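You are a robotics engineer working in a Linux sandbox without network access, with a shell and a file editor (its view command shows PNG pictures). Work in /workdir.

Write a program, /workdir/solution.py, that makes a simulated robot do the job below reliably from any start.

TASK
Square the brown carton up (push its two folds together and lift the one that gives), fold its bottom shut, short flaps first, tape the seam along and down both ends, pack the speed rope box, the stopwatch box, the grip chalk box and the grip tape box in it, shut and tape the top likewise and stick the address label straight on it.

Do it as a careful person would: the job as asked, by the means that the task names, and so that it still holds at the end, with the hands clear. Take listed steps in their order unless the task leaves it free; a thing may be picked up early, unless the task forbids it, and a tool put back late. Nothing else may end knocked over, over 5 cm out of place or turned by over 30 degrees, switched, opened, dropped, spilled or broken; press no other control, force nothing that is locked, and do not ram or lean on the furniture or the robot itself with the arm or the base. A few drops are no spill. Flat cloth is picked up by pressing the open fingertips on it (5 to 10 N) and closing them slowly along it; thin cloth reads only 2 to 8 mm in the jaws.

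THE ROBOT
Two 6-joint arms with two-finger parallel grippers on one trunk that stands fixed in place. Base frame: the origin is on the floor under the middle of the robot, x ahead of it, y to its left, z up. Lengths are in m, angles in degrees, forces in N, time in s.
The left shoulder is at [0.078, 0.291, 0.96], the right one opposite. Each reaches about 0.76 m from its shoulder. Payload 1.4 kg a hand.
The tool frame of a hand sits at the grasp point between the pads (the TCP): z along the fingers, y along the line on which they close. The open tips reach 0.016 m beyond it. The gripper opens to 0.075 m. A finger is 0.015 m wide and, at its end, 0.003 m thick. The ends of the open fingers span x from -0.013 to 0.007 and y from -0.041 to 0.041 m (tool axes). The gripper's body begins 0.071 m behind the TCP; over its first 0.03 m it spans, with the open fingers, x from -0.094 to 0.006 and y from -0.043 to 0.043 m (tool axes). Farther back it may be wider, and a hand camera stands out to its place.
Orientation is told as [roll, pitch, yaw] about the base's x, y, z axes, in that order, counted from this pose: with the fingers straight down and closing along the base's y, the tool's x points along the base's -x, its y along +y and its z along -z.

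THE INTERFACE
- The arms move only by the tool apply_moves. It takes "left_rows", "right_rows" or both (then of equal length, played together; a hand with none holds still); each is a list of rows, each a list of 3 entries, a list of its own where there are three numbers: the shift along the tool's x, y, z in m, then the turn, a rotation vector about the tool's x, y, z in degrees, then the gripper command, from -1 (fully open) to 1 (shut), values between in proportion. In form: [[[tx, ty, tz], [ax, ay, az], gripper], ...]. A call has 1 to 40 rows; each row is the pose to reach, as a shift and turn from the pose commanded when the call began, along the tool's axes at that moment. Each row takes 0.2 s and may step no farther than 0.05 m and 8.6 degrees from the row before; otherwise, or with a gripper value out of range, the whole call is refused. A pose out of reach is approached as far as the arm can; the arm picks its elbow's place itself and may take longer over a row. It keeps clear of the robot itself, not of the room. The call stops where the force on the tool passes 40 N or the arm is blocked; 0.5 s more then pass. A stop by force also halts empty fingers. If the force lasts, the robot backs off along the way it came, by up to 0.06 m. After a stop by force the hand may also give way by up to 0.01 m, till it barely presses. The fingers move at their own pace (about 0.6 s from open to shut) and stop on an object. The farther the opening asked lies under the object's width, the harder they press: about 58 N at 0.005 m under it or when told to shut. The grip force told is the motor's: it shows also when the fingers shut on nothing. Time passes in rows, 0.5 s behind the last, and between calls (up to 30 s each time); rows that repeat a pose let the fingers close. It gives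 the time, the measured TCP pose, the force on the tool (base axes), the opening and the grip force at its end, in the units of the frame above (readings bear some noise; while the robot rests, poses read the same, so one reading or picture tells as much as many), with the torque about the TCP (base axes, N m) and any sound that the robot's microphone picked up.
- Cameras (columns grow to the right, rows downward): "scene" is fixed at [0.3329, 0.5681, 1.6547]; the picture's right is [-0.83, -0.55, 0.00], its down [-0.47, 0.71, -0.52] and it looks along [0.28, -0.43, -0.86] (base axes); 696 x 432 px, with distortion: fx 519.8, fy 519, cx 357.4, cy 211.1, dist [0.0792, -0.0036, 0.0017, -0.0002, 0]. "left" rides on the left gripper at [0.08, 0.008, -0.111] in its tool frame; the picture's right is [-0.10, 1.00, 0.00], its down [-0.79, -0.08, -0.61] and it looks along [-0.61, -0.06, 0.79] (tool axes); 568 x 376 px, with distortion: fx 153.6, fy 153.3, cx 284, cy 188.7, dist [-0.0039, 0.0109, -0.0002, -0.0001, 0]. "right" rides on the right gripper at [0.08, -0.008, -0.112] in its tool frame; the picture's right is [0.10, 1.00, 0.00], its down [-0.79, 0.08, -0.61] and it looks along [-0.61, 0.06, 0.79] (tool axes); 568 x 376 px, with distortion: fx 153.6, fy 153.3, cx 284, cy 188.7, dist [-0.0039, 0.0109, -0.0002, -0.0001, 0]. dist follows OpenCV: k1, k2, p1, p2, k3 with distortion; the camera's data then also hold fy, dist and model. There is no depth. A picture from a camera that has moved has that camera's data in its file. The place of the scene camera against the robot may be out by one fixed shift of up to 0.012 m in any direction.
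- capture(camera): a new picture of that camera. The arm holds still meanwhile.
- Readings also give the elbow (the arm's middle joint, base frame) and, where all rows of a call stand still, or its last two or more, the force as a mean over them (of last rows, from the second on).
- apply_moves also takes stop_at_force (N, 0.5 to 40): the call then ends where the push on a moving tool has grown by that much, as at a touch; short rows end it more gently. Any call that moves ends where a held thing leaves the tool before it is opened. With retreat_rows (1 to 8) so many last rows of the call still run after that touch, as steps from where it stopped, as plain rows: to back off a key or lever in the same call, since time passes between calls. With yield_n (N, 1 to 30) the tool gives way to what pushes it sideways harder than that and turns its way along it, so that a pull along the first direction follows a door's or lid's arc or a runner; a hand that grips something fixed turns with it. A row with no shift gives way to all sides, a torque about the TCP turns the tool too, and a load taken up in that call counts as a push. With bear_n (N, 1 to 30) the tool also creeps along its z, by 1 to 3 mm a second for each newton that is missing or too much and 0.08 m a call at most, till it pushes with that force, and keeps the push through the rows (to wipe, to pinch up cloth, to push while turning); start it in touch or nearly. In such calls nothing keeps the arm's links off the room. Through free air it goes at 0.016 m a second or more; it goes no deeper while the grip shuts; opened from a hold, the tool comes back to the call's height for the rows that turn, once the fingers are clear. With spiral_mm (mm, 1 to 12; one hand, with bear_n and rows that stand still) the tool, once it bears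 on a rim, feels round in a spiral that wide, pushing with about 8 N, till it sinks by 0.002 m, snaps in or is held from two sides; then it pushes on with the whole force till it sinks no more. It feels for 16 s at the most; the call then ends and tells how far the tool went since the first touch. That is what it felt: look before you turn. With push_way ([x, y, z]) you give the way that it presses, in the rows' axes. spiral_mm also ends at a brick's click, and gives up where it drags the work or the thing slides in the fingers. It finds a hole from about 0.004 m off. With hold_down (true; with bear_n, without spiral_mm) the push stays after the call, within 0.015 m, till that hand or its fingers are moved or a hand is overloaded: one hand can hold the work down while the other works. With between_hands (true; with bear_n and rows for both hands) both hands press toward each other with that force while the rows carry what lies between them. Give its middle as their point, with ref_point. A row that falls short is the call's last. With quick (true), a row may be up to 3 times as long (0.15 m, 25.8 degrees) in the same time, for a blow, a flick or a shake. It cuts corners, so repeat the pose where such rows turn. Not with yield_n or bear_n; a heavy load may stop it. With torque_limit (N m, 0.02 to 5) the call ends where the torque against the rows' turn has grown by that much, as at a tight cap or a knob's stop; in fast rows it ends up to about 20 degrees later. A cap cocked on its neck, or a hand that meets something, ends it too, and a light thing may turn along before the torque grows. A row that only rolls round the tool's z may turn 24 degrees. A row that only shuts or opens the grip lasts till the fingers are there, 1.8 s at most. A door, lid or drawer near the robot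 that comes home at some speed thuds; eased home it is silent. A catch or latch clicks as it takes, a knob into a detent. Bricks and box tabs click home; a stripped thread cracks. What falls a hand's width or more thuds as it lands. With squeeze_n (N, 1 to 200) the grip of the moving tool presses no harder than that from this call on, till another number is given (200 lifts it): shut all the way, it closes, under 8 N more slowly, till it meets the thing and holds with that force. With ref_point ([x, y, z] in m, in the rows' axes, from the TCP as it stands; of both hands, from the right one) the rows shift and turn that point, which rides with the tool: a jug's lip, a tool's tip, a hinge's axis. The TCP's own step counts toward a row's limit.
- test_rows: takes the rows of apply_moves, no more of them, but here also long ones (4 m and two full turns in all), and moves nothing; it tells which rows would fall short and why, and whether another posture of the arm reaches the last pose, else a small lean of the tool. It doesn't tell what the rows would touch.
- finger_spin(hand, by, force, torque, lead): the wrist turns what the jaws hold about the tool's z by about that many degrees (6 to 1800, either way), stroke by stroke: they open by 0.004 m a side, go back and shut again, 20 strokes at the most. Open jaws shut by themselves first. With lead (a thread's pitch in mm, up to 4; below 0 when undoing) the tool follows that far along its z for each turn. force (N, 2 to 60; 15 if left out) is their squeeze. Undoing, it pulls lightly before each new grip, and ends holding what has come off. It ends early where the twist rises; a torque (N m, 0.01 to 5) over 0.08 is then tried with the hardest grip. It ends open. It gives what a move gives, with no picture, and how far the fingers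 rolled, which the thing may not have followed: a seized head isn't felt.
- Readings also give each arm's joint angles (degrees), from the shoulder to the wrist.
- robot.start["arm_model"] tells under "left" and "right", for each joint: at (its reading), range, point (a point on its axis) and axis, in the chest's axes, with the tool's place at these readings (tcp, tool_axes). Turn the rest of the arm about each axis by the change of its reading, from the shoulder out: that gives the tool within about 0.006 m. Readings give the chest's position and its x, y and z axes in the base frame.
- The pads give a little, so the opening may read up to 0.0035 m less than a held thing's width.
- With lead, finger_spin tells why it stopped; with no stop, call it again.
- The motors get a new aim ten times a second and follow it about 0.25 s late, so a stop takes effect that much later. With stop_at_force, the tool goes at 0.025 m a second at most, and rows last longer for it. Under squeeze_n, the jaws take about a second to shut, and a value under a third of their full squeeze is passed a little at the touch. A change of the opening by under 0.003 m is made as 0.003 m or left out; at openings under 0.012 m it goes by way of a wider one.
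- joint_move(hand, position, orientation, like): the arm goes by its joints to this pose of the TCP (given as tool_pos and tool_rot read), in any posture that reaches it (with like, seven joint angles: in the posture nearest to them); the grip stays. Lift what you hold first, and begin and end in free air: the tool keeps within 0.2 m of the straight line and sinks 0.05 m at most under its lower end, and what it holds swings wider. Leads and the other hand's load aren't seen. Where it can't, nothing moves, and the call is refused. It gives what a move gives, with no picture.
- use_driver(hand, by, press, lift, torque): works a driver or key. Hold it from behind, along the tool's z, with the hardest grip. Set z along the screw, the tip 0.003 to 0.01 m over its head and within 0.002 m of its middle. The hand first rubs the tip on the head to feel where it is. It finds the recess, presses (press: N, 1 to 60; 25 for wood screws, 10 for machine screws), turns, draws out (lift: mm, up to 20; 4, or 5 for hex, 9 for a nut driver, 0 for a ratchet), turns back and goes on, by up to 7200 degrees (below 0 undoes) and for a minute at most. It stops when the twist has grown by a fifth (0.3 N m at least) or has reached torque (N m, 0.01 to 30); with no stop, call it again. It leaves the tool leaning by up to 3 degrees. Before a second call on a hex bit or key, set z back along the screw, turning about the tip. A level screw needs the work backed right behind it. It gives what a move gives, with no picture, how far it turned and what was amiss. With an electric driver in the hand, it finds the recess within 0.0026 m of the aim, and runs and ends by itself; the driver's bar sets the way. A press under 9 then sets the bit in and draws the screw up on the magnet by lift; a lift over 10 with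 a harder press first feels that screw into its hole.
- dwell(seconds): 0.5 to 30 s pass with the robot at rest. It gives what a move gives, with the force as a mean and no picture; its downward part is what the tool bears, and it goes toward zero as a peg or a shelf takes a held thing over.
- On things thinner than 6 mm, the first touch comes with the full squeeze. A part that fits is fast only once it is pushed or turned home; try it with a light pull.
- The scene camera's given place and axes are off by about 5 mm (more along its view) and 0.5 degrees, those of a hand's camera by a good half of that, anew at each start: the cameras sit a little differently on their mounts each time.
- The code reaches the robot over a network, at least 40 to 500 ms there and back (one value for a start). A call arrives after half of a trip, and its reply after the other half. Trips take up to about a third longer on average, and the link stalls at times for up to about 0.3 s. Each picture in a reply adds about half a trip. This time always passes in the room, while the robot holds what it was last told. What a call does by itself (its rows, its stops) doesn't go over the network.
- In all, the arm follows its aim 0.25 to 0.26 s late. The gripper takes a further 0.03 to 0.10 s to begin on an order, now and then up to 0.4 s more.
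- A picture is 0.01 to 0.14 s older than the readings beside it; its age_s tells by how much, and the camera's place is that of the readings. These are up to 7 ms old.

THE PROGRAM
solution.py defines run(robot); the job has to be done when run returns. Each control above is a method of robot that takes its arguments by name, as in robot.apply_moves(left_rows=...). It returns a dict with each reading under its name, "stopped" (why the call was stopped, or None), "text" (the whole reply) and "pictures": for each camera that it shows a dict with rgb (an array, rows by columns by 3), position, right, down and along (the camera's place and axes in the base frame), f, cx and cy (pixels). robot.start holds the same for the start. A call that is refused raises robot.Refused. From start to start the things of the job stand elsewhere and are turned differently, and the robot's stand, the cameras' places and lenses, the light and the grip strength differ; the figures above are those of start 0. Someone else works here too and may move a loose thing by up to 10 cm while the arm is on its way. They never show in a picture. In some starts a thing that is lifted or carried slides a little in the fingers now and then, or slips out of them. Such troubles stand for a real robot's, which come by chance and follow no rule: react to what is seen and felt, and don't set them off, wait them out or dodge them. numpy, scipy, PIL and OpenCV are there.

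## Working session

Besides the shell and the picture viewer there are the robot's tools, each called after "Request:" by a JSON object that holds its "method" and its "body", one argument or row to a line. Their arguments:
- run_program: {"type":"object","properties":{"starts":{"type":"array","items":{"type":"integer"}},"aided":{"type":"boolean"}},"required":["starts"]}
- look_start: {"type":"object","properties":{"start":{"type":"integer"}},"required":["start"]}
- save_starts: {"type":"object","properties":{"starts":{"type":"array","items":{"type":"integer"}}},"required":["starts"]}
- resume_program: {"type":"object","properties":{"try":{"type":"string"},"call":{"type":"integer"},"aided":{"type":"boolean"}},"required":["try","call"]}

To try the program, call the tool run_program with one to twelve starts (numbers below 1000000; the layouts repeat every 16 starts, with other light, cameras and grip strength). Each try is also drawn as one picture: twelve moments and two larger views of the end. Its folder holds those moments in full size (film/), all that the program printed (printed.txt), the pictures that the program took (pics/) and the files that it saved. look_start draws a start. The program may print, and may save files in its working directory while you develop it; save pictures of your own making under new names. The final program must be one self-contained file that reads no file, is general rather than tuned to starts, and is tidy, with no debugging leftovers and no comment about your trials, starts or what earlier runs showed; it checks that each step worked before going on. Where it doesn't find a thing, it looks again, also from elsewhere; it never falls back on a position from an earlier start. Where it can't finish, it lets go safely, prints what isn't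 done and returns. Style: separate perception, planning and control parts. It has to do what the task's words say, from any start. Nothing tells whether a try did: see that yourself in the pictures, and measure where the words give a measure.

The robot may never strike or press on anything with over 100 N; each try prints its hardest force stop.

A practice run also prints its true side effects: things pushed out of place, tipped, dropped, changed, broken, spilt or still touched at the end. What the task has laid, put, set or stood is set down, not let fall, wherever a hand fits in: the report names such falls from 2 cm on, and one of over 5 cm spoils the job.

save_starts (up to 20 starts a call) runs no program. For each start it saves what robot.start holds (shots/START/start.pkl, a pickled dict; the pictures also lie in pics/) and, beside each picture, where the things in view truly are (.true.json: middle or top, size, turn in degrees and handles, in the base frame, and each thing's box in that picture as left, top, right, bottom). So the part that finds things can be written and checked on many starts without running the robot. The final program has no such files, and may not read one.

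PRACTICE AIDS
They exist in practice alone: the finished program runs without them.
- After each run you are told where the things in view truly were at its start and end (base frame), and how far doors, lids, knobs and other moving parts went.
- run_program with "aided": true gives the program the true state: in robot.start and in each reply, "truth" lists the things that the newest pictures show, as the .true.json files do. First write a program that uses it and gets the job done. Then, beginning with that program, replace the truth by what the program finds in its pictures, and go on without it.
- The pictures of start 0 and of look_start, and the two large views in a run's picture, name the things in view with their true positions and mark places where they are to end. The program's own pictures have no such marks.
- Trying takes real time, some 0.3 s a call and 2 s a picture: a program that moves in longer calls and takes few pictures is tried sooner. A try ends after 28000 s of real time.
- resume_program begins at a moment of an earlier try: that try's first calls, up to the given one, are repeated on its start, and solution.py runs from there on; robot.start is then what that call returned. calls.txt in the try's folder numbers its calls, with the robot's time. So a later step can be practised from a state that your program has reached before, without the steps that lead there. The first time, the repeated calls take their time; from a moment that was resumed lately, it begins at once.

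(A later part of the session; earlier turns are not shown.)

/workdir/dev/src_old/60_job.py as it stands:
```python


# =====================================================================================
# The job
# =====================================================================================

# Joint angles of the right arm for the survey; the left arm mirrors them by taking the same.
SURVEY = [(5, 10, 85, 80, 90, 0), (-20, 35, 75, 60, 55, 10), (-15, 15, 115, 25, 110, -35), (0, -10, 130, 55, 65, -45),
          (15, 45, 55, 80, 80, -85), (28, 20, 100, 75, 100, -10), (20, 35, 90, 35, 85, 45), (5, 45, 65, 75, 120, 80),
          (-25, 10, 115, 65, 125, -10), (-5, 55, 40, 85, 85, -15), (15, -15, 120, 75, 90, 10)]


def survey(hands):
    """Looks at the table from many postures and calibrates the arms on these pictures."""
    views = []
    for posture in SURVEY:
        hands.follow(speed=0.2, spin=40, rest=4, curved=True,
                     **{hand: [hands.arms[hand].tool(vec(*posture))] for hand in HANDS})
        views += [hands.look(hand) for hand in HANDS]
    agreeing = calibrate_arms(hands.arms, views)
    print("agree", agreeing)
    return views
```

```bash
cd /workdir/dev/src; sed -n 1,330p 40_skills.py
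```

```text
# =====================================================================================
# The job: moving the carton about
# =====================================================================================

UPSIDE_DOWN, UPRIGHT = MAT + 0.124, MAT + 0.05
SHUT_FLAPS = dict.fromkeys(range(4), 90)


def mat_front(worker):
    return worker.things["mat"].pose.p[0] - MAT_SIZE[0] / 2


def mat_right(worker):
    return worker.things["mat"].pose.p[1] - MAT_SIZE[1] / 2


def bring(worker, wish, needs, move, turns=(0,), content=0.8):
    """Moves the carton, by move(worker, goal), until it stands about as well for needs(carton) as it can."""
    planner = worker.planner
    if planner.merit("carton", worker.carton, needs) > content:
        return
    goal = planner.station("carton", wish, needs, turns)
    best = planner.merit("carton", goal, needs)

    def there():
        distance, angle = worker.carton.pose.gap(goal.pose)
        return distance < 0.008 and angle < 3 or distance < 0.03 and angle < 7 and planner.merit("carton", worker.carton, needs) > best - 0.25

    try:
        worker.until(there, lambda: move(worker, goal), "move the carton", 5)
    except Failed:
        if planner.merit("carton", worker.carton, needs) < min(0, best - 0.5):
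            raise


def glide_poses(worker, goal):
    """The carton's poses, closely spaced, on a free way to its goal."""
    path = [worker.carton.pose] + worker.planner.glide("carton", worker.carton, goal)[0]
    return [a.blend(b, t) for a, b in zip(path, path[1:]) for t in np.linspace(0, 1, 2 + int(a.gap(b)[1] / 6))[1:]]


def drag_flat(worker, goal):
    """Slides the flat carton under two fingertips, through 30 degrees at the most."""
    hands, start = worker.hands, worker.carton.pose
    poses = [pose for pose in glide_poses(worker, goal) if start.gap(pose)[1] < 31]
    across = rz(wrap(start.yaw - poses[-1].yaw) / 2) @ Y
    spots = {hand: start.local(start.p + 0.003 * Z - 0.085 * side * across) for hand, side in SIDE.items()}

    def pressing(pose, before=None):
        pulls = {hand: pose.at(spot) - (before or pose).at(spot) for hand, spot in spots.items()}
        return {hand: fingertip_on(hand, pose.at(spots[hand]), 2.2 * pull / (np.linalg.norm(pull) + 0.001) - 4 * Z)
                for hand, pull in pulls.items()}

    worker.go(**shifted(pressing(start), 0.09 * Z))
    worker.confirm("carton", *HANDS)
    hands.together(shifted(pressing(start), 0.01 * Z), pressing(start), speed=0.06, rest=2)
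    for before, pose in zip([start] + poses, poses):
        hands.together(pressing(before.blend(pose, 0.1), before), pressing(pose, before), speed=0.05, rest=0)
    hands.together(pressing(poses[-1]), shifted(pressing(poses[-1]), FREE), shifted(pressing(poses[-1]), 0.09 * Z), speed=0.08)
    worker.look("carton", worker.carton.but(pose=poses[-1]), worker.carton)


def tow(worker, goal, hand, pose_on, weight):
    """Draws the open carton by a flap, and takes some of its weight off the mat."""
    hands, carton = worker.hands, worker.carton
    if hand not in worker.pinching:
        worker.pinch(hand, pose_on, 0.06 * Z, squeeze=50 if weight > Carton.WEIGHT else 30)
    worker.park(OTHER[hand])
    grasp, poses = carton.pose.inverse() @ hands.target(hand), glide_poses(worker, goal)
    lift = 0.004 * Z * (weight > 0)
    hands.load[hand] = weight, grasp.local(FREE) * (weight <= Carton.WEIGHT)
    hands.move(hand, *[Way(pose @ grasp + lift, push=FREE) for pose in [carton.pose] + poses], speed=0.05, spin=20)
    hands.load[hand] = None
    hands.move(hand, poses[-1] @ grasp, rest=2)
    worker.things["carton"] = goal
    worker.unpinch(hand, 0.06 * Z)
    worker.look("carton", goal, carton)


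def take_by_the_sides(worker, hold):
    """Brings both fingertips to the long walls; hold(force, gap) gives their waypoints."""
    hands = worker.hands
    worker.go(**shifted(hold(0, 0.04), 0.05 * Z))
    hands.together(hold(0, 0.015), speed=0.08)
    hands.together(hold(0, 0), hold(9, 0), speed=0.04, rest=2)


def leave_the_sides(worker, hold):
    worker.hands.load.update(left=None, right=None)
    worker.hands.together(hold(9, 0), hold(5, 0), hold(0, 0), hold(0, 0.03), speed=0.035)
    worker.hands.together(shifted(hold(0, 0.05), 0.06 * Z))


def side_hold(carton, force=0.0, gap=0.0):
    return by_the_sides(carton, carton.pose.p, -45, force, gap, 34)


def slide_by_the_sides(worker, goal, weight):
    """Shifts the shut carton between two fingertips."""
    carton, poses = worker.carton, glide_poses(worker, goal)
    take_by_the_sides(worker, functools.partial(side_hold, carton))
    worker.hands.load.update(left=(weight / 2, TIP), right=(weight / 2, TIP))
    worker.hands.together(*[side_hold(carton.but(pose=pose + 0.005 * Z), 9) for pose in [carton.pose] + poses], speed=0.05, spin=20)
    worker.things["carton"] = goal
    leave_the_sides(worker, functools.partial(side_hold, goal))
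    worker.look("carton", goal, carton)


# =====================================================================================
# The job: squaring the carton up and standing it on its head
# =====================================================================================

def squaring_needs(carton):
    squaring, tube = Squaring(carton), carton.sheared(80, 3)
    return [carton, carton.sheared(130, 3)], [squaring.around(carton.shear, 0.012, 0.025), squaring.raising(45), squaring.raising(90),
                                              {"right": squaring.overbending(130)}, {"right": Erecting(tube, tube).approach()[1]}]


def push_folds_together(worker):
    hands, shear = worker.hands, max(2, worker.carton.shear - 2)
    worker.go(**shifted(Squaring(worker.carton).around(shear, 0.008, 0.02), 0.12 * Z))
    carton = worker.confirm("carton", *HANDS)
    squaring = Squaring(carton)
    hands.together(shifted(squaring.around(shear, 0.008, 0.02), 0.012 * Z))
    hands.settle(*HANDS)
    hands.together(shifted(squaring.around(shear, 0.008, 0.02), -0.002 * Z), squaring.around(shear, 0.008, 0.02, -2 * Z), speed=0.03, rest=2)
    along = squaring.floor.R[:, 0]
    squaring = Squaring(carton.but(pose=carton.pose - (0.008 + hands.lag("left") @ along) * along))
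    hands.move("right", squaring.fold(shear, -3 * along - 2 * Z), speed=0.03, rest=2)
    hands.together(squaring.raising(shear), rest=2)
    for low, high in itertools.pairwise(np.linspace(shear, 90, 4)):
        if max(np.linalg.norm(hands.lag(hand)) for hand in HANDS) > 0.035:
            raise Failed("the fingers slipped off the folds")
        hands.together(*[squaring.raising(angle) for angle in np.linspace(low, high, 9)[1:]], speed=0.04)
    hands.move("right", squaring.overbending(102), speed=0.04)
    hands.move("left", Way(push=FREE), squaring.stop(0.06) + 0.07 * Z, squaring.stop(0.16) + 0.18 * Z)
    hands.move("right", *[squaring.overbending(angle) for angle in np.linspace(102, 130, 7)[1:]], speed=0.04, rest=6)
    hands.move("right", *[squaring.fold(angle, gap=0.004) for angle in range(125, 89, -5)], speed=0.04, rest=3)
    hands.shift("right", squaring.floor.R @ vec(0.05, 0, 0.04), speed=0.08)
    worker.look("carton", *carton.sheared(80, 3).likely_upsets())


def creasing_needs(lying, standing):
    erecting = Erecting(lying, standing)
    moments = [{"right": way} for way in erecting.ways()[2::2]]
    for hand, side in SIDE.items():
        holder = Way(side_pinch(standing, OTHER[hand], 2 + side), SHUT)
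        moments += [{hand: short_flap_push(standing, hand, 0.057).way(angle), OTHER[hand]: holder} for angle in (5, 60, 140)]
    return [standing, erecting.tilted(33, 1, 0)], moments


def stand_on_its_head(worker):
    hands, lying = worker.hands, worker.carton
    wish = Carton(Pose((max(0.455, mat_front(worker) + 0.075), -0.06, UPSIDE_DOWN), rz(-90)), lying.shear)
    standing = worker.planner.station("carton", wish, functools.partial(creasing_needs, lying), (0, -8, 8, 16))
    erecting = Erecting(lying, standing)
    worker.park("left")
    worker.go(right=erecting.approach()[0])
    hands.move("right", *erecting.approach()[1:], speed=0.05, rest=2)
    worker.close_on_flap("right", 8, 0.045)
    hands.load["right"] = 0.7, FREE
    hands.move("right", *erecting.ways()[:2], speed=0.06)
    worker.close_on_flap("right", 20, 0.03)
    hands.move("right", *erecting.ways()[2:], speed=0.08, rest=2)
    hands.load["right"] = None
    hands.move("right", Way(), rest=2)
    worker.look("carton", standing, lying)


def square_up(worker):
    flat = worker.carton
    bring(worker, flat.varied(0, 0, wrap(-90 - flat.pose.yaw) * 0.7), squaring_needs, drag_flat, (0, -10, 10, -20, 20), 0.5)

    def act():
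        (push_folds_together if worker.carton.shear < 68 else stand_on_its_head)(worker)

    worker.until(lambda: worker.carton.stands(), act, "square the carton up", 6)


# =====================================================================================
# The job: folding the flaps
# =====================================================================================

def look_at_flaps(worker, expected):
    """Looks at the carton, whose flaps should now stand at these angles, or else about where they were."""
    carton = worker.carton
    ranges = {wall: (min(angle, carton.upper[wall]) - 10, min(90, max(angle, carton.upper[wall]) + 20)) for wall, angle in expected.items()}
    return worker.look("carton", carton.folded(expected), carton, flaps=ranges)


def swing(hands, pushes, start, goal, holder=None):
    """Turns flaps step by step, and pushes the harder the more they lag. A hand that holds the carton pushes back."""
    sign, angles, moments = np.sign(goal - start), dict.fromkeys(pushes, start), dict.fromkeys(pushes, 0.15)
    for _ in range(int(abs(goal - start) / 10) + 8):
        pace = min(sign * goal, sign * np.mean(list(angles.values())) + 14)
        ahead = {hand: sign * min(pace, sign * angle + 14) for hand, angle in angles.items()}
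        ways = {hand: push.way(ahead[hand], moments[hand]) for hand, push in pushes.items()}
        if holder:
            ways[holder] = Way(push=ways[OTHER[holder]].push * (-1, -1, 0) - 2 * Z)
        hands.together(ways, speed=0.04)
        for hand, push in pushes.items():
            angles[hand] = push.angle(hands.pose(hand), ahead[hand])
            moments[hand] = np.clip(moments[hand] + 0.008 * sign * (ahead[hand] - angles[hand]), 0.1, 0.5)
        if all(sign * (goal - angle) < 5 for angle in angles.values()):
            return


def crease_short_flap(worker, hand):
    """One hand holds the open tube by a long flap; the other overbends a short flap, so that it stays about shut."""
    hands, holder, wall = worker.hands, OTHER[hand], 1 - SIDE[hand]
    if holder not in worker.pinching:
        worker.pinch(holder, lambda carton: side_pinch(carton, holder, 2 + SIDE[hand]), 0.06 * Z, WIDE, 20)
        hands.move(holder, Way(push=-2 * Z))
    if hand in worker.pinching:
        worker.unpinch(hand, 0.06 * Z - 0.02 * SIDE[hand] * Y, (0.015, 0.03, 0.045, 0.06))
        worker.look("carton")
    square, start = worker.carton.sheared(90, 2 + SIDE[hand]), worker.carton.upper[wall]
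    push = short_flap_push(square, hand, 0.057)
    worker.go(**{hand: push.way(start, gap=0.06, beyond=0.04 * (start < 30))})
    hands.move(hand, push.way(start, gap=0.018), speed=0.06)
    hands.settle(hand)
    swing(hands, {hand: push}, start, 140, holder)
    hands.together(*[{hand: push.way(angle), holder: Way(push=-2 * Z)} for angle in (110, 90, 75)], speed=0.05)
    hands.move(hand, push.way(70, gap=0.06))
    worker.things["carton"] = square
    look_at_flaps(worker, {wall: 80})


def press_top_short_flaps(worker):
    hands, pushes = worker.hands, top_short_flap_pushes(worker.carton)
    start = min(worker.carton.upper[::2])
    worker.go(**shifted(flaps_pushed(pushes, start, gap=0.025), 0.06 * Z))
    hands.together(flaps_pushed(pushes, start, gap=0.012), speed=0.06, rest=2)
    swing(hands, pushes, start, 128)
    hands.together(*[flaps_pushed(pushes, angle) for angle in (105, 85, 70)], speed=0.05)
    hands.together(flaps_pushed(pushes, 65, gap=0.05))
    look_at_flaps(worker, {0: 74, 2: 74})


def turn_long_flap(worker, wall):
    """The left hand turns a long flap over the short ones; for the first, the right hand holds these down."""
    hands, carton = worker.hands, worker.carton
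    along, across = carton.pose.R[:, 0], carton.pose.R[:, 1]
    start, pressed = carton.upper[wall], wall == 1

    def turned(angle):
        pose = end_pinch(carton, wall, angle)
        return Way(pose, push=-4 * Z * (angle > 0), at=pose.local(carton.pose.at(-0.075, 0, 0.05)))

    worker.pinch("left", lambda _: end_pinch(carton, wall, start), 0.05 * (carton.hinge(wall).R @ rx(-start) @ Z) - 0.03 * along)
    if start < -10:
        hands.move("left", *[turned(angle) for angle in np.linspace(start, 0, 6)[1:]], spin=20, rest=2)
    if pressed:
        worker.things["carton"] = carton.folded({wall: max(start, 0)})
        worker.go(right=presser(carton) + 0.1 * Z)
        hands.move("right", presser(carton) + 0.03 * Z, presser(carton).pushing(-3 * Z), speed=0.06, rest=3)
    for angles in ((5, 10, 20), (30, 40), (50, 60, 68)):
        hands.move("left", *[turned(max(angle, start)) for angle in angles], spin=20, rest=3)
    if pressed:
        hands.move("right", presser(carton) + (0.02 * Z - 0.01 * across), presser(carton) + 0.1 * Z,
                   presser(carton) + (0.1 * Z - 0.15 * across), speed=0.08)
    hands.move("left", turned(38).pushing(FREE), spin=25, rest=2)
    worker.unpinch("left", 0.02 * Z - 0.055 * along, (0.012, 0.025))
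    worker.things["carton"] = carton
    look_at_flaps(worker, {wall: 34})


def press_long_flaps(worker):
    hands, pushes = worker.hands, long_flap_pushes(worker.carton)
    start = min(worker.carton.upper[1::2]) - 3
    worker.go(**shifted(flaps_pushed(pushes, start, gap=0.015), 0.04 * Z))
    hands.together(flaps_pushed(pushes, start, gap=0.012), speed=0.06, rest=2)
    for angle, moment in ((start + 7, 0.1), (max(45, start + 15), 0.25), (60, 0.32), (75, 0.33), (92, 0.4)):
        hands.together(flaps_pushed(pushes, angle, moment), speed=0.04)
    hands.together(flaps_pushed(pushes, 70), flaps_pushed(pushes, 50), speed=0.05)
    hands.together(shifted(flaps_pushed(pushes, 45, gap=0.03), 0.02 * Z))
    look_at_flaps(worker, {1: 48, 3: 48})


def fold_long_flaps(worker):
    for wall in (1, 3):
        worker.until(lambda: worker.carton.upper[wall] > 18, lambda: turn_long_flap(worker, wall), "fold a long flap")
    press_long_flaps(worker)
    worker.until(lambda: min(worker.carton.upper[1::2]) > 36, lambda: press_long_flaps(worker), "press the long flaps down", 2)


def sealing_needs(carton):
    taping, pushes = Taping(carton, GUN_TAPING_GRASP), long_flap_pushes(carton)
    first, second = [Taping.APPROACH[1], Taping.FIRST_HALF[-1]], [Taping.SECOND_HALF[1], Taping.LAST_WALL[-1], Taping.CUT[-1]]
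    moments = taping.moments(second, steadying(carton)) + taping.moments(first, astride(carton, 90))
    moments += [flaps_pushed(pushes, angle) for angle in (28, 92)]
    moments += [{"left": Way(end_pinch(carton, 1, angle), SHUT), "right": presser(carton)} for angle in (0, 68)]
    moments += [{"left": Way(end_pinch(carton, wall, angle), SHUT)} for wall in (1, 3) for angle in (min(0, carton.upper[wall]), 68)]
    guns = [Gun(taping.way(*row).pose @ GUN_TAPING_GRASP.inverse()) for row in (Taping.APPROACH[0], Taping.APPROACH[1], Taping.LEAVE[0])]
    return [carton] + guns, moments


def sealing_place(worker):
    return worker.carton.put(max(0.487, mat_front(worker) + 0.09), -0.065, -33)


def fold_bottom(worker):
    for hand, side in SIDE.items():
        worker.until(lambda: worker.carton.upper[1 - side] > 62, lambda: crease_short_flap(worker, hand), "fold a short flap")

    def pose_on(carton):
        return side_pinch(carton, "left", 3)

    def needs(carton):
        shapes, moments = sealing_needs(carton)
        return shapes, moments + [{"left": Way(pose_on(carton), SHUT)}]

    bring(worker, sealing_place(worker), needs, functools.partial(tow, hand="left", pose_on=pose_on, weight=0), (0, -5, 5, -10, 10), 1)
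    fold_long_flaps(worker)


def fold_top(worker):
    def needs(carton):
        shapes, moments = sealing_needs(carton)
        pushes = top_short_flap_pushes(carton)
        return shapes, moments + [flaps_pushed(pushes, angle) for angle in (0, 128)] + [{"right": Way(towing_pinch(carton), SHUT)}]

    bring(worker, sealing_place(worker), needs, functools.partial(tow, hand="right", pose_on=towing_pinch, weight=2), (0, -5, 5, -10, 10), 1)
    worker.until(lambda: min(worker.carton.upper[::2]) > 50, lambda: press_top_short_flaps(worker), "fold the short flaps")
    fold_long_flaps(worker)


# =====================================================================================
```

```bash
cd /workdir/dev/src; sed -n 330,670p 40_skills.py; cat 60_job.py 12_tracking.py
```

```text
# =====================================================================================
# The job: taping
# =====================================================================================

GUN_JAWS, GUN_HANDLE = 0.06, 0.0217


def take_gun(worker, grasp):
    if "right" not in worker.cargo:
        worker.pick("right", "tape gun", Way(grasp, GUN_JAWS), GUN_HANDLE, 200, -(worker.things["tape gun"].pose @ grasp).R[:, 2])


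def put_gun(worker, place):
    worker.carry("right", place, GUN_JAWS)
    worker.look("tape gun", hands=["right"], views=[worker.picture("right")])


def shift_gun(worker, place, what):
    def there():
        gun = worker.things["tape gun"]
        return gun is not None and gun.pose.gap(place.pose)[0] < 0.015 and gun.pose.gap(place.pose)[1] < 8

    def act():
        take_gun(worker, GUN_CARRYING_GRASP)
        put_gun(worker, place)

    worker.until(there, act, what, 4)


def gun_needs(gun):
    grasps = (GUN_CARRYING_GRASP, GUN_TAPING_GRASP, GUN_TAPING_GRASP @ Pose(-0.09 * Z))
    return [gun], [{"right": Way(gun.pose @ grasp, GUN_JAWS)} for grasp in grasps]


def lay_gun_ready(worker):
    """Turns the gun on the table, so that the hand can take it the other way round."""
    gun, planner = worker.things["tape gun"], worker.planner
    if planner.merit("tape gun", gun, gun_needs) < 0.5:
        wish = gun.put(max(min(gun.pose.p[0], 0.46), mat_front(worker) + 0.08), min(gun.pose.p[1], mat_right(worker) - 0.14), 58)
        shift_gun(worker, planner.station("tape gun", wish, gun_needs, (0, -6, 6, -12, 12)), "lay the tape gun ready")


def hold_flaps_shut(worker):
    hands, carton = worker.hands, worker.carton
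    start = min(np.mean(carton.upper[1::2]), 80) - 3
    worker.go(left=astride(carton, start) + 0.04 * Z)
    hands.move("left", astride(carton, start) + 0.005 * Z, speed=0.05)
    stages = [(max(angle, start), force) for angle, force in ((55, 5), (65, 9), (75, 12), (85, 14), (90, 16))]
    hands.move("left", *[astride(carton, angle).pushing(-force * Z) for angle, force in stages], speed=0.04, rest=3)
    if hands.lag("left")[2] < -0.012:
        raise Failed("the long flaps did not go down")
    worker.look("carton", carton.folded(SHUT_FLAPS))


def run_gun_along(worker):
    hands, carton = worker.hands, worker.carton
    taping = Taping(carton, worker.check_cargo("right", [worker.picture("right")]))

    def play(rows, holder, force):
        hands.together(*taping.moments(rows, Way(hands.target("left"), holder.jaws), force), speed=0.04, rest=2)

    worker.go(right=taping.way(*Taping.APPROACH[0]))
    taping = Taping(carton, worker.check_cargo("right", [worker.picture("right")]))
    for rows in (Taping.APPROACH, Taping.FIRST_WALL[:1], Taping.FIRST_WALL[1:], Taping.FIRST_HALF):
        play(rows, astride(carton, 90), 16)
    over = Way(hands.target("left"))
    hands.move("left", Way(push=FREE), over + 0.03 * Z, Way(over.pose + 0.04 * Z + 0.03 * carton.pose.R[:, 1], SHUT),
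               steadying(carton) + 0.03 * Z, speed=0.08)
    hands.move("left", steadying(carton), Way(push=-12 * Z), speed=0.05, rest=2)
    for rows in (Taping.SECOND_HALF, Taping.LAST_WALL[:3], Taping.LAST_WALL[3:], Taping.CUT[:1], Taping.CUT[1:], Taping.LEAVE):
        play(rows, steadying(carton), 12)
    hands.move("left", Way(push=FREE), steadying(carton) + 0.06 * Z)


def tape_seam(worker):
    taped = []

    def act():
        if "right" not in worker.cargo:
            lay_gun_ready(worker)
            worker.park("right")
        hold_flaps_shut(worker)
        take_gun(worker, GUN_TAPING_GRASP)
        worker.hands.shift("right", 0.06 * Z, rest=2)
        run_gun_along(worker)
        worker.park("left")
        put_gun(worker, worker.cargo["right"].origin)
        taped.append(worker.sees_tape())

    worker.until(lambda: any(taped), act, "tape the seam")


def return_gun(worker):
    shift_gun(worker, worker.first_seen["tape gun"], "put the tape gun back")


# =====================================================================================
# The job: turning the carton over and packing it
# =====================================================================================

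def turned_over(carton):
    """The carton that rests on its shut end, seen from its other end."""
    return Carton(carton.pose @ Pose(FREE, ry(180)), 180 - carton.shear, lower=(90,) * 4)


def tumbling_needs(carton):
    shapes, moments = [], []
    while carton.pose.R[2, 2] > -0.7:
        tumble = Tumble(carton, carton)
        shapes += [tumble.turned(0), tumble.turned(45)]
        moments += [tumble.hold(angle) for angle in (0, 90)]
        carton = tumble.turned(90)
    upright = turned_over(carton)
    return shapes + [upright.folded({1: -110, 3: -110})], moments + [flaps_pushed(spreading_pushes(upright), angle) for angle in (0, -124)]


def tumbling_place(worker):
    carton = worker.carton
    x, y, _ = vec(max(0.45, mat_front(worker) + 0.075), -0.07, 0) - carton.pose.at(Tumble.CENTRE)
    return carton.varied(x, y, -carton.heading)


def tumble_once(worker):
    hands, carton = worker.hands, worker.carton
    tumble = Tumble(carton, worker.planner.station("carton", tumbling_place(worker), tumbling_needs))
    take_by_the_sides(worker, functools.partial(tumble.hold, 0, 0))
    hands.load.update(left=(0.45, TIP), right=(0.45, TIP))
    hands.together(*[tumble.hold(angle, 0.012) for angle in (0, 10, 20, 30, 40, 50, 60, 70, 80, 85)], speed=0.06, rest=2)
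    worker.things["carton"] = tumble.turned(90)
    leave_the_sides(worker, functools.partial(tumble.hold, 90, 0))
    worker.look("carton", tumble.turned(90), tumble.turned(0), carton)


def spread_long_flaps(worker):
    hands, pushes = worker.hands, spreading_pushes(worker.carton)
    start = max(worker.carton.upper[1::2])
    worker.go(**flaps_pushed(pushes, start, gap=0.002, beyond=0.067))
    hands.together(flaps_pushed(pushes, start, gap=0.009, beyond=0.027), flaps_pushed(pushes, start, gap=0.009), speed=0.05)
    swing(hands, pushes, start, -124)
    hands.together(flaps_pushed(pushes, -100, 0.1), flaps_pushed(pushes, -75), flaps_pushed(pushes, -60),
                   flaps_pushed(pushes, -60, gap=0.03, beyond=0.017), speed=0.05)
    look_at_flaps(worker, {1: -62, 3: -62})


def turn_over(worker):
    bring(worker, tumbling_place(worker), tumbling_needs, functools.partial(slide_by_the_sides, weight=Carton.WEIGHT), content=1)
    worker.until(lambda: worker.carton.pose.R[2, 2] < -0.9, lambda: tumble_once(worker), "turn the carton over", 5)
    worker.things["carton"] = turned_over(worker.carton)
    worker.until(lambda: max(worker.carton.upper[1::2]) < -45, lambda: spread_long_flaps(worker), "spread the long flaps")


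def box_at(worker, name, x, y, yaw):
    return Box(name, Pose((x, y, MAT + Box.KINDS[name][1][2] / 2), rz(yaw)))


def drag_box(worker, name):
    """Draws a box that is too far to be gripped nearer, with a fingertip on its top."""
    hands, planner, box = worker.hands, worker.planner, worker.things[name]
    options = []
    for hand, arm in hands.arms.items():
        for heading, length in itertools.product(range(0, 360, 20), (0.03, 0.06, 0.1)):
            goal = box.varied(length * cosd(heading), length * sind(heading), 0)
            gain = np.linalg.norm(box.pose.p - arm.base.p) - np.linalg.norm(goal.pose.p - arm.base.p)
            if gain > 0.015:
                options.append((np.linalg.norm(goal.pose.p - arm.base.p), hand, goal))
    for _, hand, goal in sorted(options, key=lambda option: option[0]):
        lean = next((lean for lean in range(30, 51, 2) if hands.arms[hand].reaches(box_drag(box, hands.arms[hand], lean).pose) > 2), None)
        path, room = planner.glide(name, box, goal, worker.things["mat"].but(pose=worker.things["mat"].pose + 0.015 * Z))
        if lean and len(path) == 1 and room > 0.002:
            break
    else:
        raise Failed(f"the {name} is out of reach")
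    worker.go(**{hand: box_drag(box, hands.arms[hand], lean) + 0.07 * Z})
    shift = goal.pose.p - box.pose.p
    touch = box_drag(worker.confirm(name, hand), hands.arms[hand], lean)
    hands.move(hand, touch + 0.01 * Z, touch.pushing(-4 * Z), speed=0.05, rest=2)
    hands.move(hand, Way(push=2.5 * unit(shift) - 4 * Z), touch.pose + shift, Way(push=FREE), speed=0.03)
    hands.move(hand, touch + (shift + 0.07 * Z))
    worker.look(name, goal, box, hands=[hand])


def ferry(worker, name, spot):
    """Moves a box to this spot if one grasp will do for it, and else nearer."""
    planner, box = worker.planner, worker.things[name]
    holds = planner.box_holds(name)
    if not holds:
        return drag_box(worker, name)

    def needs(there):
        return [there], [{hand: Way(there.pose @ grasp.pose, grasp.jaws)}]

    for _, hand, grasp in holds:
        goal = max((spot, spot.varied(0, 0, 180)), key=lambda there: planner.merit(name, there, needs))
        if abs(grasp.pose.R[1, 1]) > 0.999 and planner.merit(name, goal, needs) > 0.4:
            break
    else:
        _, hand, grasp = holds[0]
        base = worker.hands.arms[hand].base.p
        x, y, _ = base + unit((box.pose.p - base) * (1, 1, 0)) * 0.47
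        goal = planner.station(name, box_at(worker, name, x, y, box.pose.yaw), needs, (0, -20, 20), 0.18)
    worker.pick(hand, name, grasp, box.size[1], 25)
    worker.carry(hand, goal, grasp.jaws)
    worker.look(name, hands=[hand], views=[worker.picture(hand)])


def taking_needs(box):
    way = Way(box.pose @ Packing.grasp(box), WIDE)
    return [box], [{"right": way}]


def handing_needs(box):
    shapes, moments = taking_needs(box)
    return shapes, moments + [{"left": Way(box.pose @ box_grasp(box, 0, 0.02, -15), WIDE)}]


def facing_ahead(box):
    return box.put(*box.pose.p[:2], wrap(box.pose.yaw, 180))


def hand_over(worker, name):
    """Brings a box to where the right hand can take it as it is to be packed."""
    planner = worker.planner

    def act():
        wish = box_at(worker, name, max(0.38, mat_front(worker) + 0.05), worker.carton.pose.p[1] + 0.235, 0)
        ferry(worker, name, planner.station(name, wish, handing_needs, (0, 15, 30, -15)))

    worker.until(lambda: worker.things[name] and planner.merit(name, facing_ahead(worker.things[name]), taking_needs) > 0.25, act,
                 f"bring the {name} within reach", 7)


def put_in(worker, name):
    hands = worker.hands
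    if "right" not in worker.cargo:
        hand_over(worker, name)
        box = worker.things[name] = facing_ahead(worker.things[name])
        worker.pick("right", name, Way(Packing.grasp(box), WIDE), box.size[1], 25)
        hands.shift("right", 0.03 * Z)
    box = worker.cargo["right"].thing
    worker.go(right=Packing(worker.carton).descent(box, worker.cargo["right"].grasp)[0])
    views = [worker.picture("right"), worker.view("left", worker.carton.corners(), [])]
    packing = Packing(worker.look("carton", hands=["left"], views=views))
    *above, floor = packing.descent(box, worker.check_cargo("right", views))
    worker.park("left")
    hands.move("right", *above, speed=0.08, rest=2)
    hands.settle("right")
    hands.move("right", floor, speed=0.04, rest=2)
    worker.release("right", box.but(pose=packing.place(box)))
    hands.set_jaws("right", box.size[1] + 0.008)
    if name == Packing.ORDER[0]:
        hands.move("right", *[Way(way.pose, loose=True) for way in above[::-1]], speed=0.08)
        shove_rope(worker, packing)
    else:
        hands.shift("right", 0.025 * Z)
        if name == Packing.ORDER[2]:
            part_boxes(worker, packing)
        hands.move("right", packing.crosswise(-0.012, 0.06), packing.crosswise(-0.012, 0.19))
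    worker.look_inside(name)


def shove_rope(worker, packing):
    ways = packing.shove()
    worker.go(right=ways[0])
    worker.hands.move("right", *ways[1:3], speed=0.06, rest=2)
    worker.hands.move("right", *ways[3:5], speed=0.03, rest=2)
    worker.hands.move("right", ways[5], ways[0])


def part_boxes(worker, packing):
    """Opens the jaws between two boxes, to make room for the last."""
    hands = worker.hands
    hands.move("right", packing.crosswise(-0.022, 0.05, -12, SHUT), rest=3)
    hands.settle("right")
    hands.move("right", packing.crosswise(-0.022, 0.023, -12), speed=0.04, rest=2)
    hands.set_jaws("right", *np.arange(0.015, 0.076, 0.006))
    hands.move("right", Way(jaws=0.05))


def packing_needs(carton):
    packing, moments = Packing(carton), [{"right": Way(towing_pinch(carton), SHUT)}]
    for name in Packing.ORDER[:3]:
        box = Box(name, carton.pose)
        moments += [{"right": packing.descent(box, Packing.grasp(box))[k]} for k in (1, -1)]
    return [carton], moments + [{"right": way} for way in packing.shove()[2:5:2]]


def pack(worker):
    wish = worker.carton.put(max(0.42, mat_front(worker) + 0.06), max(mat_right(worker) + 0.11, -0.26), 0)
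    bring(worker, wish, packing_needs, functools.partial(tow, hand="right", pose_on=towing_pinch, weight=Carton.WEIGHT), (0, 8, -8, 16), 1)
    for name in Packing.ORDER:
        worker.until(lambda: name in worker.packed, lambda: put_in(worker, name), f"pack the {name}", 4)


# =====================================================================================
# The job: the label
# =====================================================================================

def labelling_needs(carton):
    place = label_place(carton)
    return [carton], [{"right": Way(place @ label_grasp(35), SHUT), "left": label_press(place)}, side_hold(carton)]


def take_label(worker):
    hands, grasp = worker.hands, label_grasp(25)
    back = -worker.things["label feeder"].pose.R[:, 0]
    worker.go(right=Way(worker.things["label feeder"].label().pose @ grasp, 0.03) + (0.05 * back + 0.06 * Z))
    label = worker.confirm("label feeder", "right").label()
    worker.descend("right", label.pose @ grasp, 0.04 * back)
    worker.cargo["right"] = Cargo("address label", label, grasp, hands.grip("right", 15))
    hands.move("right", *[label.pose @ grasp + (far * back + high * Z) for far, high in ((0.02, 0.003), (0.05, 0.008), (0.09, 0.02))], speed=0.03)


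def lay_label(worker):
    hands = worker.hands
    if "right" not in worker.cargo:
        take_label(worker)
    tilt = Pose(label_grasp(35).p, label_grasp(35).R) @ label_grasp(25).inverse()
    worker.go(right=Way(label_place(worker.carton) @ tilt @ worker.cargo["right"].grasp) + 0.04 * Z)
    views = [worker.view("left", worker.carton.corners(), []), worker.picture("right")]
    place = label_place(worker.look("carton", hands=["left"], views=views))
    pose = place @ tilt @ worker.check_cargo("right", views) + 0.008 * Z
    worker.go(left=label_press(place) + (0.06 * Z + 0.02 * Y))
    worker.descend("right", pose, 0.025 * Z)
    hands.move("left", label_press(place) + 0.02 * Z, label_press(place), Way(push=-5 * Z), speed=0.05, rest=3)
    worker.release("right", None)
    hands.set_jaws("right", 0.012)
    hands.move("right", pose - 0.03 * place.R[:, 0], speed=0.03)
    hands.shift("right", 0.08 * Z - 0.03 * Y)
    worker.park("right")
    for x, y in ((0, 0), (-0.028, 0.015), (-0.028, -0.015), (0.03, -0.015), (0.03, 0.015)):
        hands.move("left", Way(push=FREE), Way(hands.target("left")) + 0.012 * Z, label_press(place, x, y) + 0.012 * Z,
                   label_press(place, x, y), Way(push=-5 * Z), speed=0.05, rest=2)
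    hands.move("left", Way(push=FREE), label_press(place) + 0.07 * Z)
    worker.things["address label"] = Label(place)
    worker.look("address label")


def stick_label(worker):
    wish = worker.carton.put(worker.carton.pose.p[0], worker.carton.pose.p[1], 0)
    bring(worker, wish, labelling_needs, functools.partial(slide_by_the_sides, weight=5.3), (0, -10, 10, -20, 20), 0.6)
    worker.until(lambda: worker.things.get("address label"), lambda: lay_label(worker), "stick the label on")


# =====================================================================================
# The job as a whole
# =====================================================================================

STEPS = (("finding the things", Worker.survey), ("squaring the carton up", square_up), ("folding the bottom shut", fold_bottom),
         ("taping the bottom", tape_seam), ("turning the carton over", turn_over), ("packing the boxes", pack),
         ("folding the top shut", fold_top), ("taping the top", tape_seam), ("putting the tape gun back", return_gun),
         ("sticking the label on", stick_label))


def run(robot):
    worker = Worker(robot)
    for k, (_, step) in enumerate(STEPS):
        try:
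            step(worker)
        except (Failed, robot.Refused) as trouble:
            print(f"Stopped: {trouble}. Not done: {', '.join(what for what, _ in STEPS[k:])}.")
            break
    worker.finish()


# =====================================================================================
# Perception: following the things through the job
# =====================================================================================

def by_score(thing):
    return thing.score


def recognise(guesses, views, known, extent=0.12, turns=30):
    """The best fit at one of the guesses or within an extent about the first; None if the views do not bear it out."""
    others = hulls(known)
    fits = [fit(guess.varied, (0.008, 0.008, 5), views, others, 0.016) for guess in guesses]
    fits.append(find(guesses[0], views, (extent, extent), np.arange(-turns, turns + 1, 6), known, each=2))
    best = max(filter(None, fits), key=by_score)
    return best if best.support > best.SUPPORT else None


def edge_score(blocks, views, others):
    """How well the views bear out the edges of these blocks, just where they are."""
    edges = [Edges(view, blocks, others, 0.004) for view in views]
    offsets, weights = np.vstack([e.offsets for e in edges]), np.vstack([e.weights for e in edges])
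    matched = match_edges(np.zeros(len(offsets)), offsets, weights, 1.3)[0]
    return (np.log(1 + matched / 0.15) - 0.5).sum() / 3


def fit_carton(carton, views, known, flaps):
    """The carton with its shear and these upper flaps as the views show them. Each flap has a range of angles."""
    others = hulls(known)
    for wall, (low, high) in flaps.items():
        rest = others + [block for k, block in enumerate(carton.blocks()) if k != 4 + wall]
        carton = carton.folded({wall: max(np.arange(low, high + 1, 5), key=lambda angle: edge_score([carton.flap(wall, angle)], views, rest)
                                          - min(abs(angle - carton.upper[wall]) / 15, 2))})

    def vary(x, y, yaw, shear, *bends):
        bent = carton.folded({wall: carton.upper[wall] + bend for wall, bend in zip(flaps, bends)})
        return bent.sheared(carton.shear + shear, 3).varied(x, y, yaw)

    return fit(vary, (0.004, 0.004, 2, 3) + (4,) * len(flaps), views, others, 0.01)


def fit_in_hand(thing, tool, views, others):
    """A thing, given in the tool's frame, where it has slid to between the jaws."""
    def vary(x, y, z, *turn):
        return thing.but(pose=tool @ Pose((x, y, z), rotation(turn)) @ thing.pose)

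    found = fit(vary, (0.005, 0.001, 0.005, 1, 6, 1), views, others, 0.016)
    return found.but(pose=tool.inverse() @ found.pose)
```

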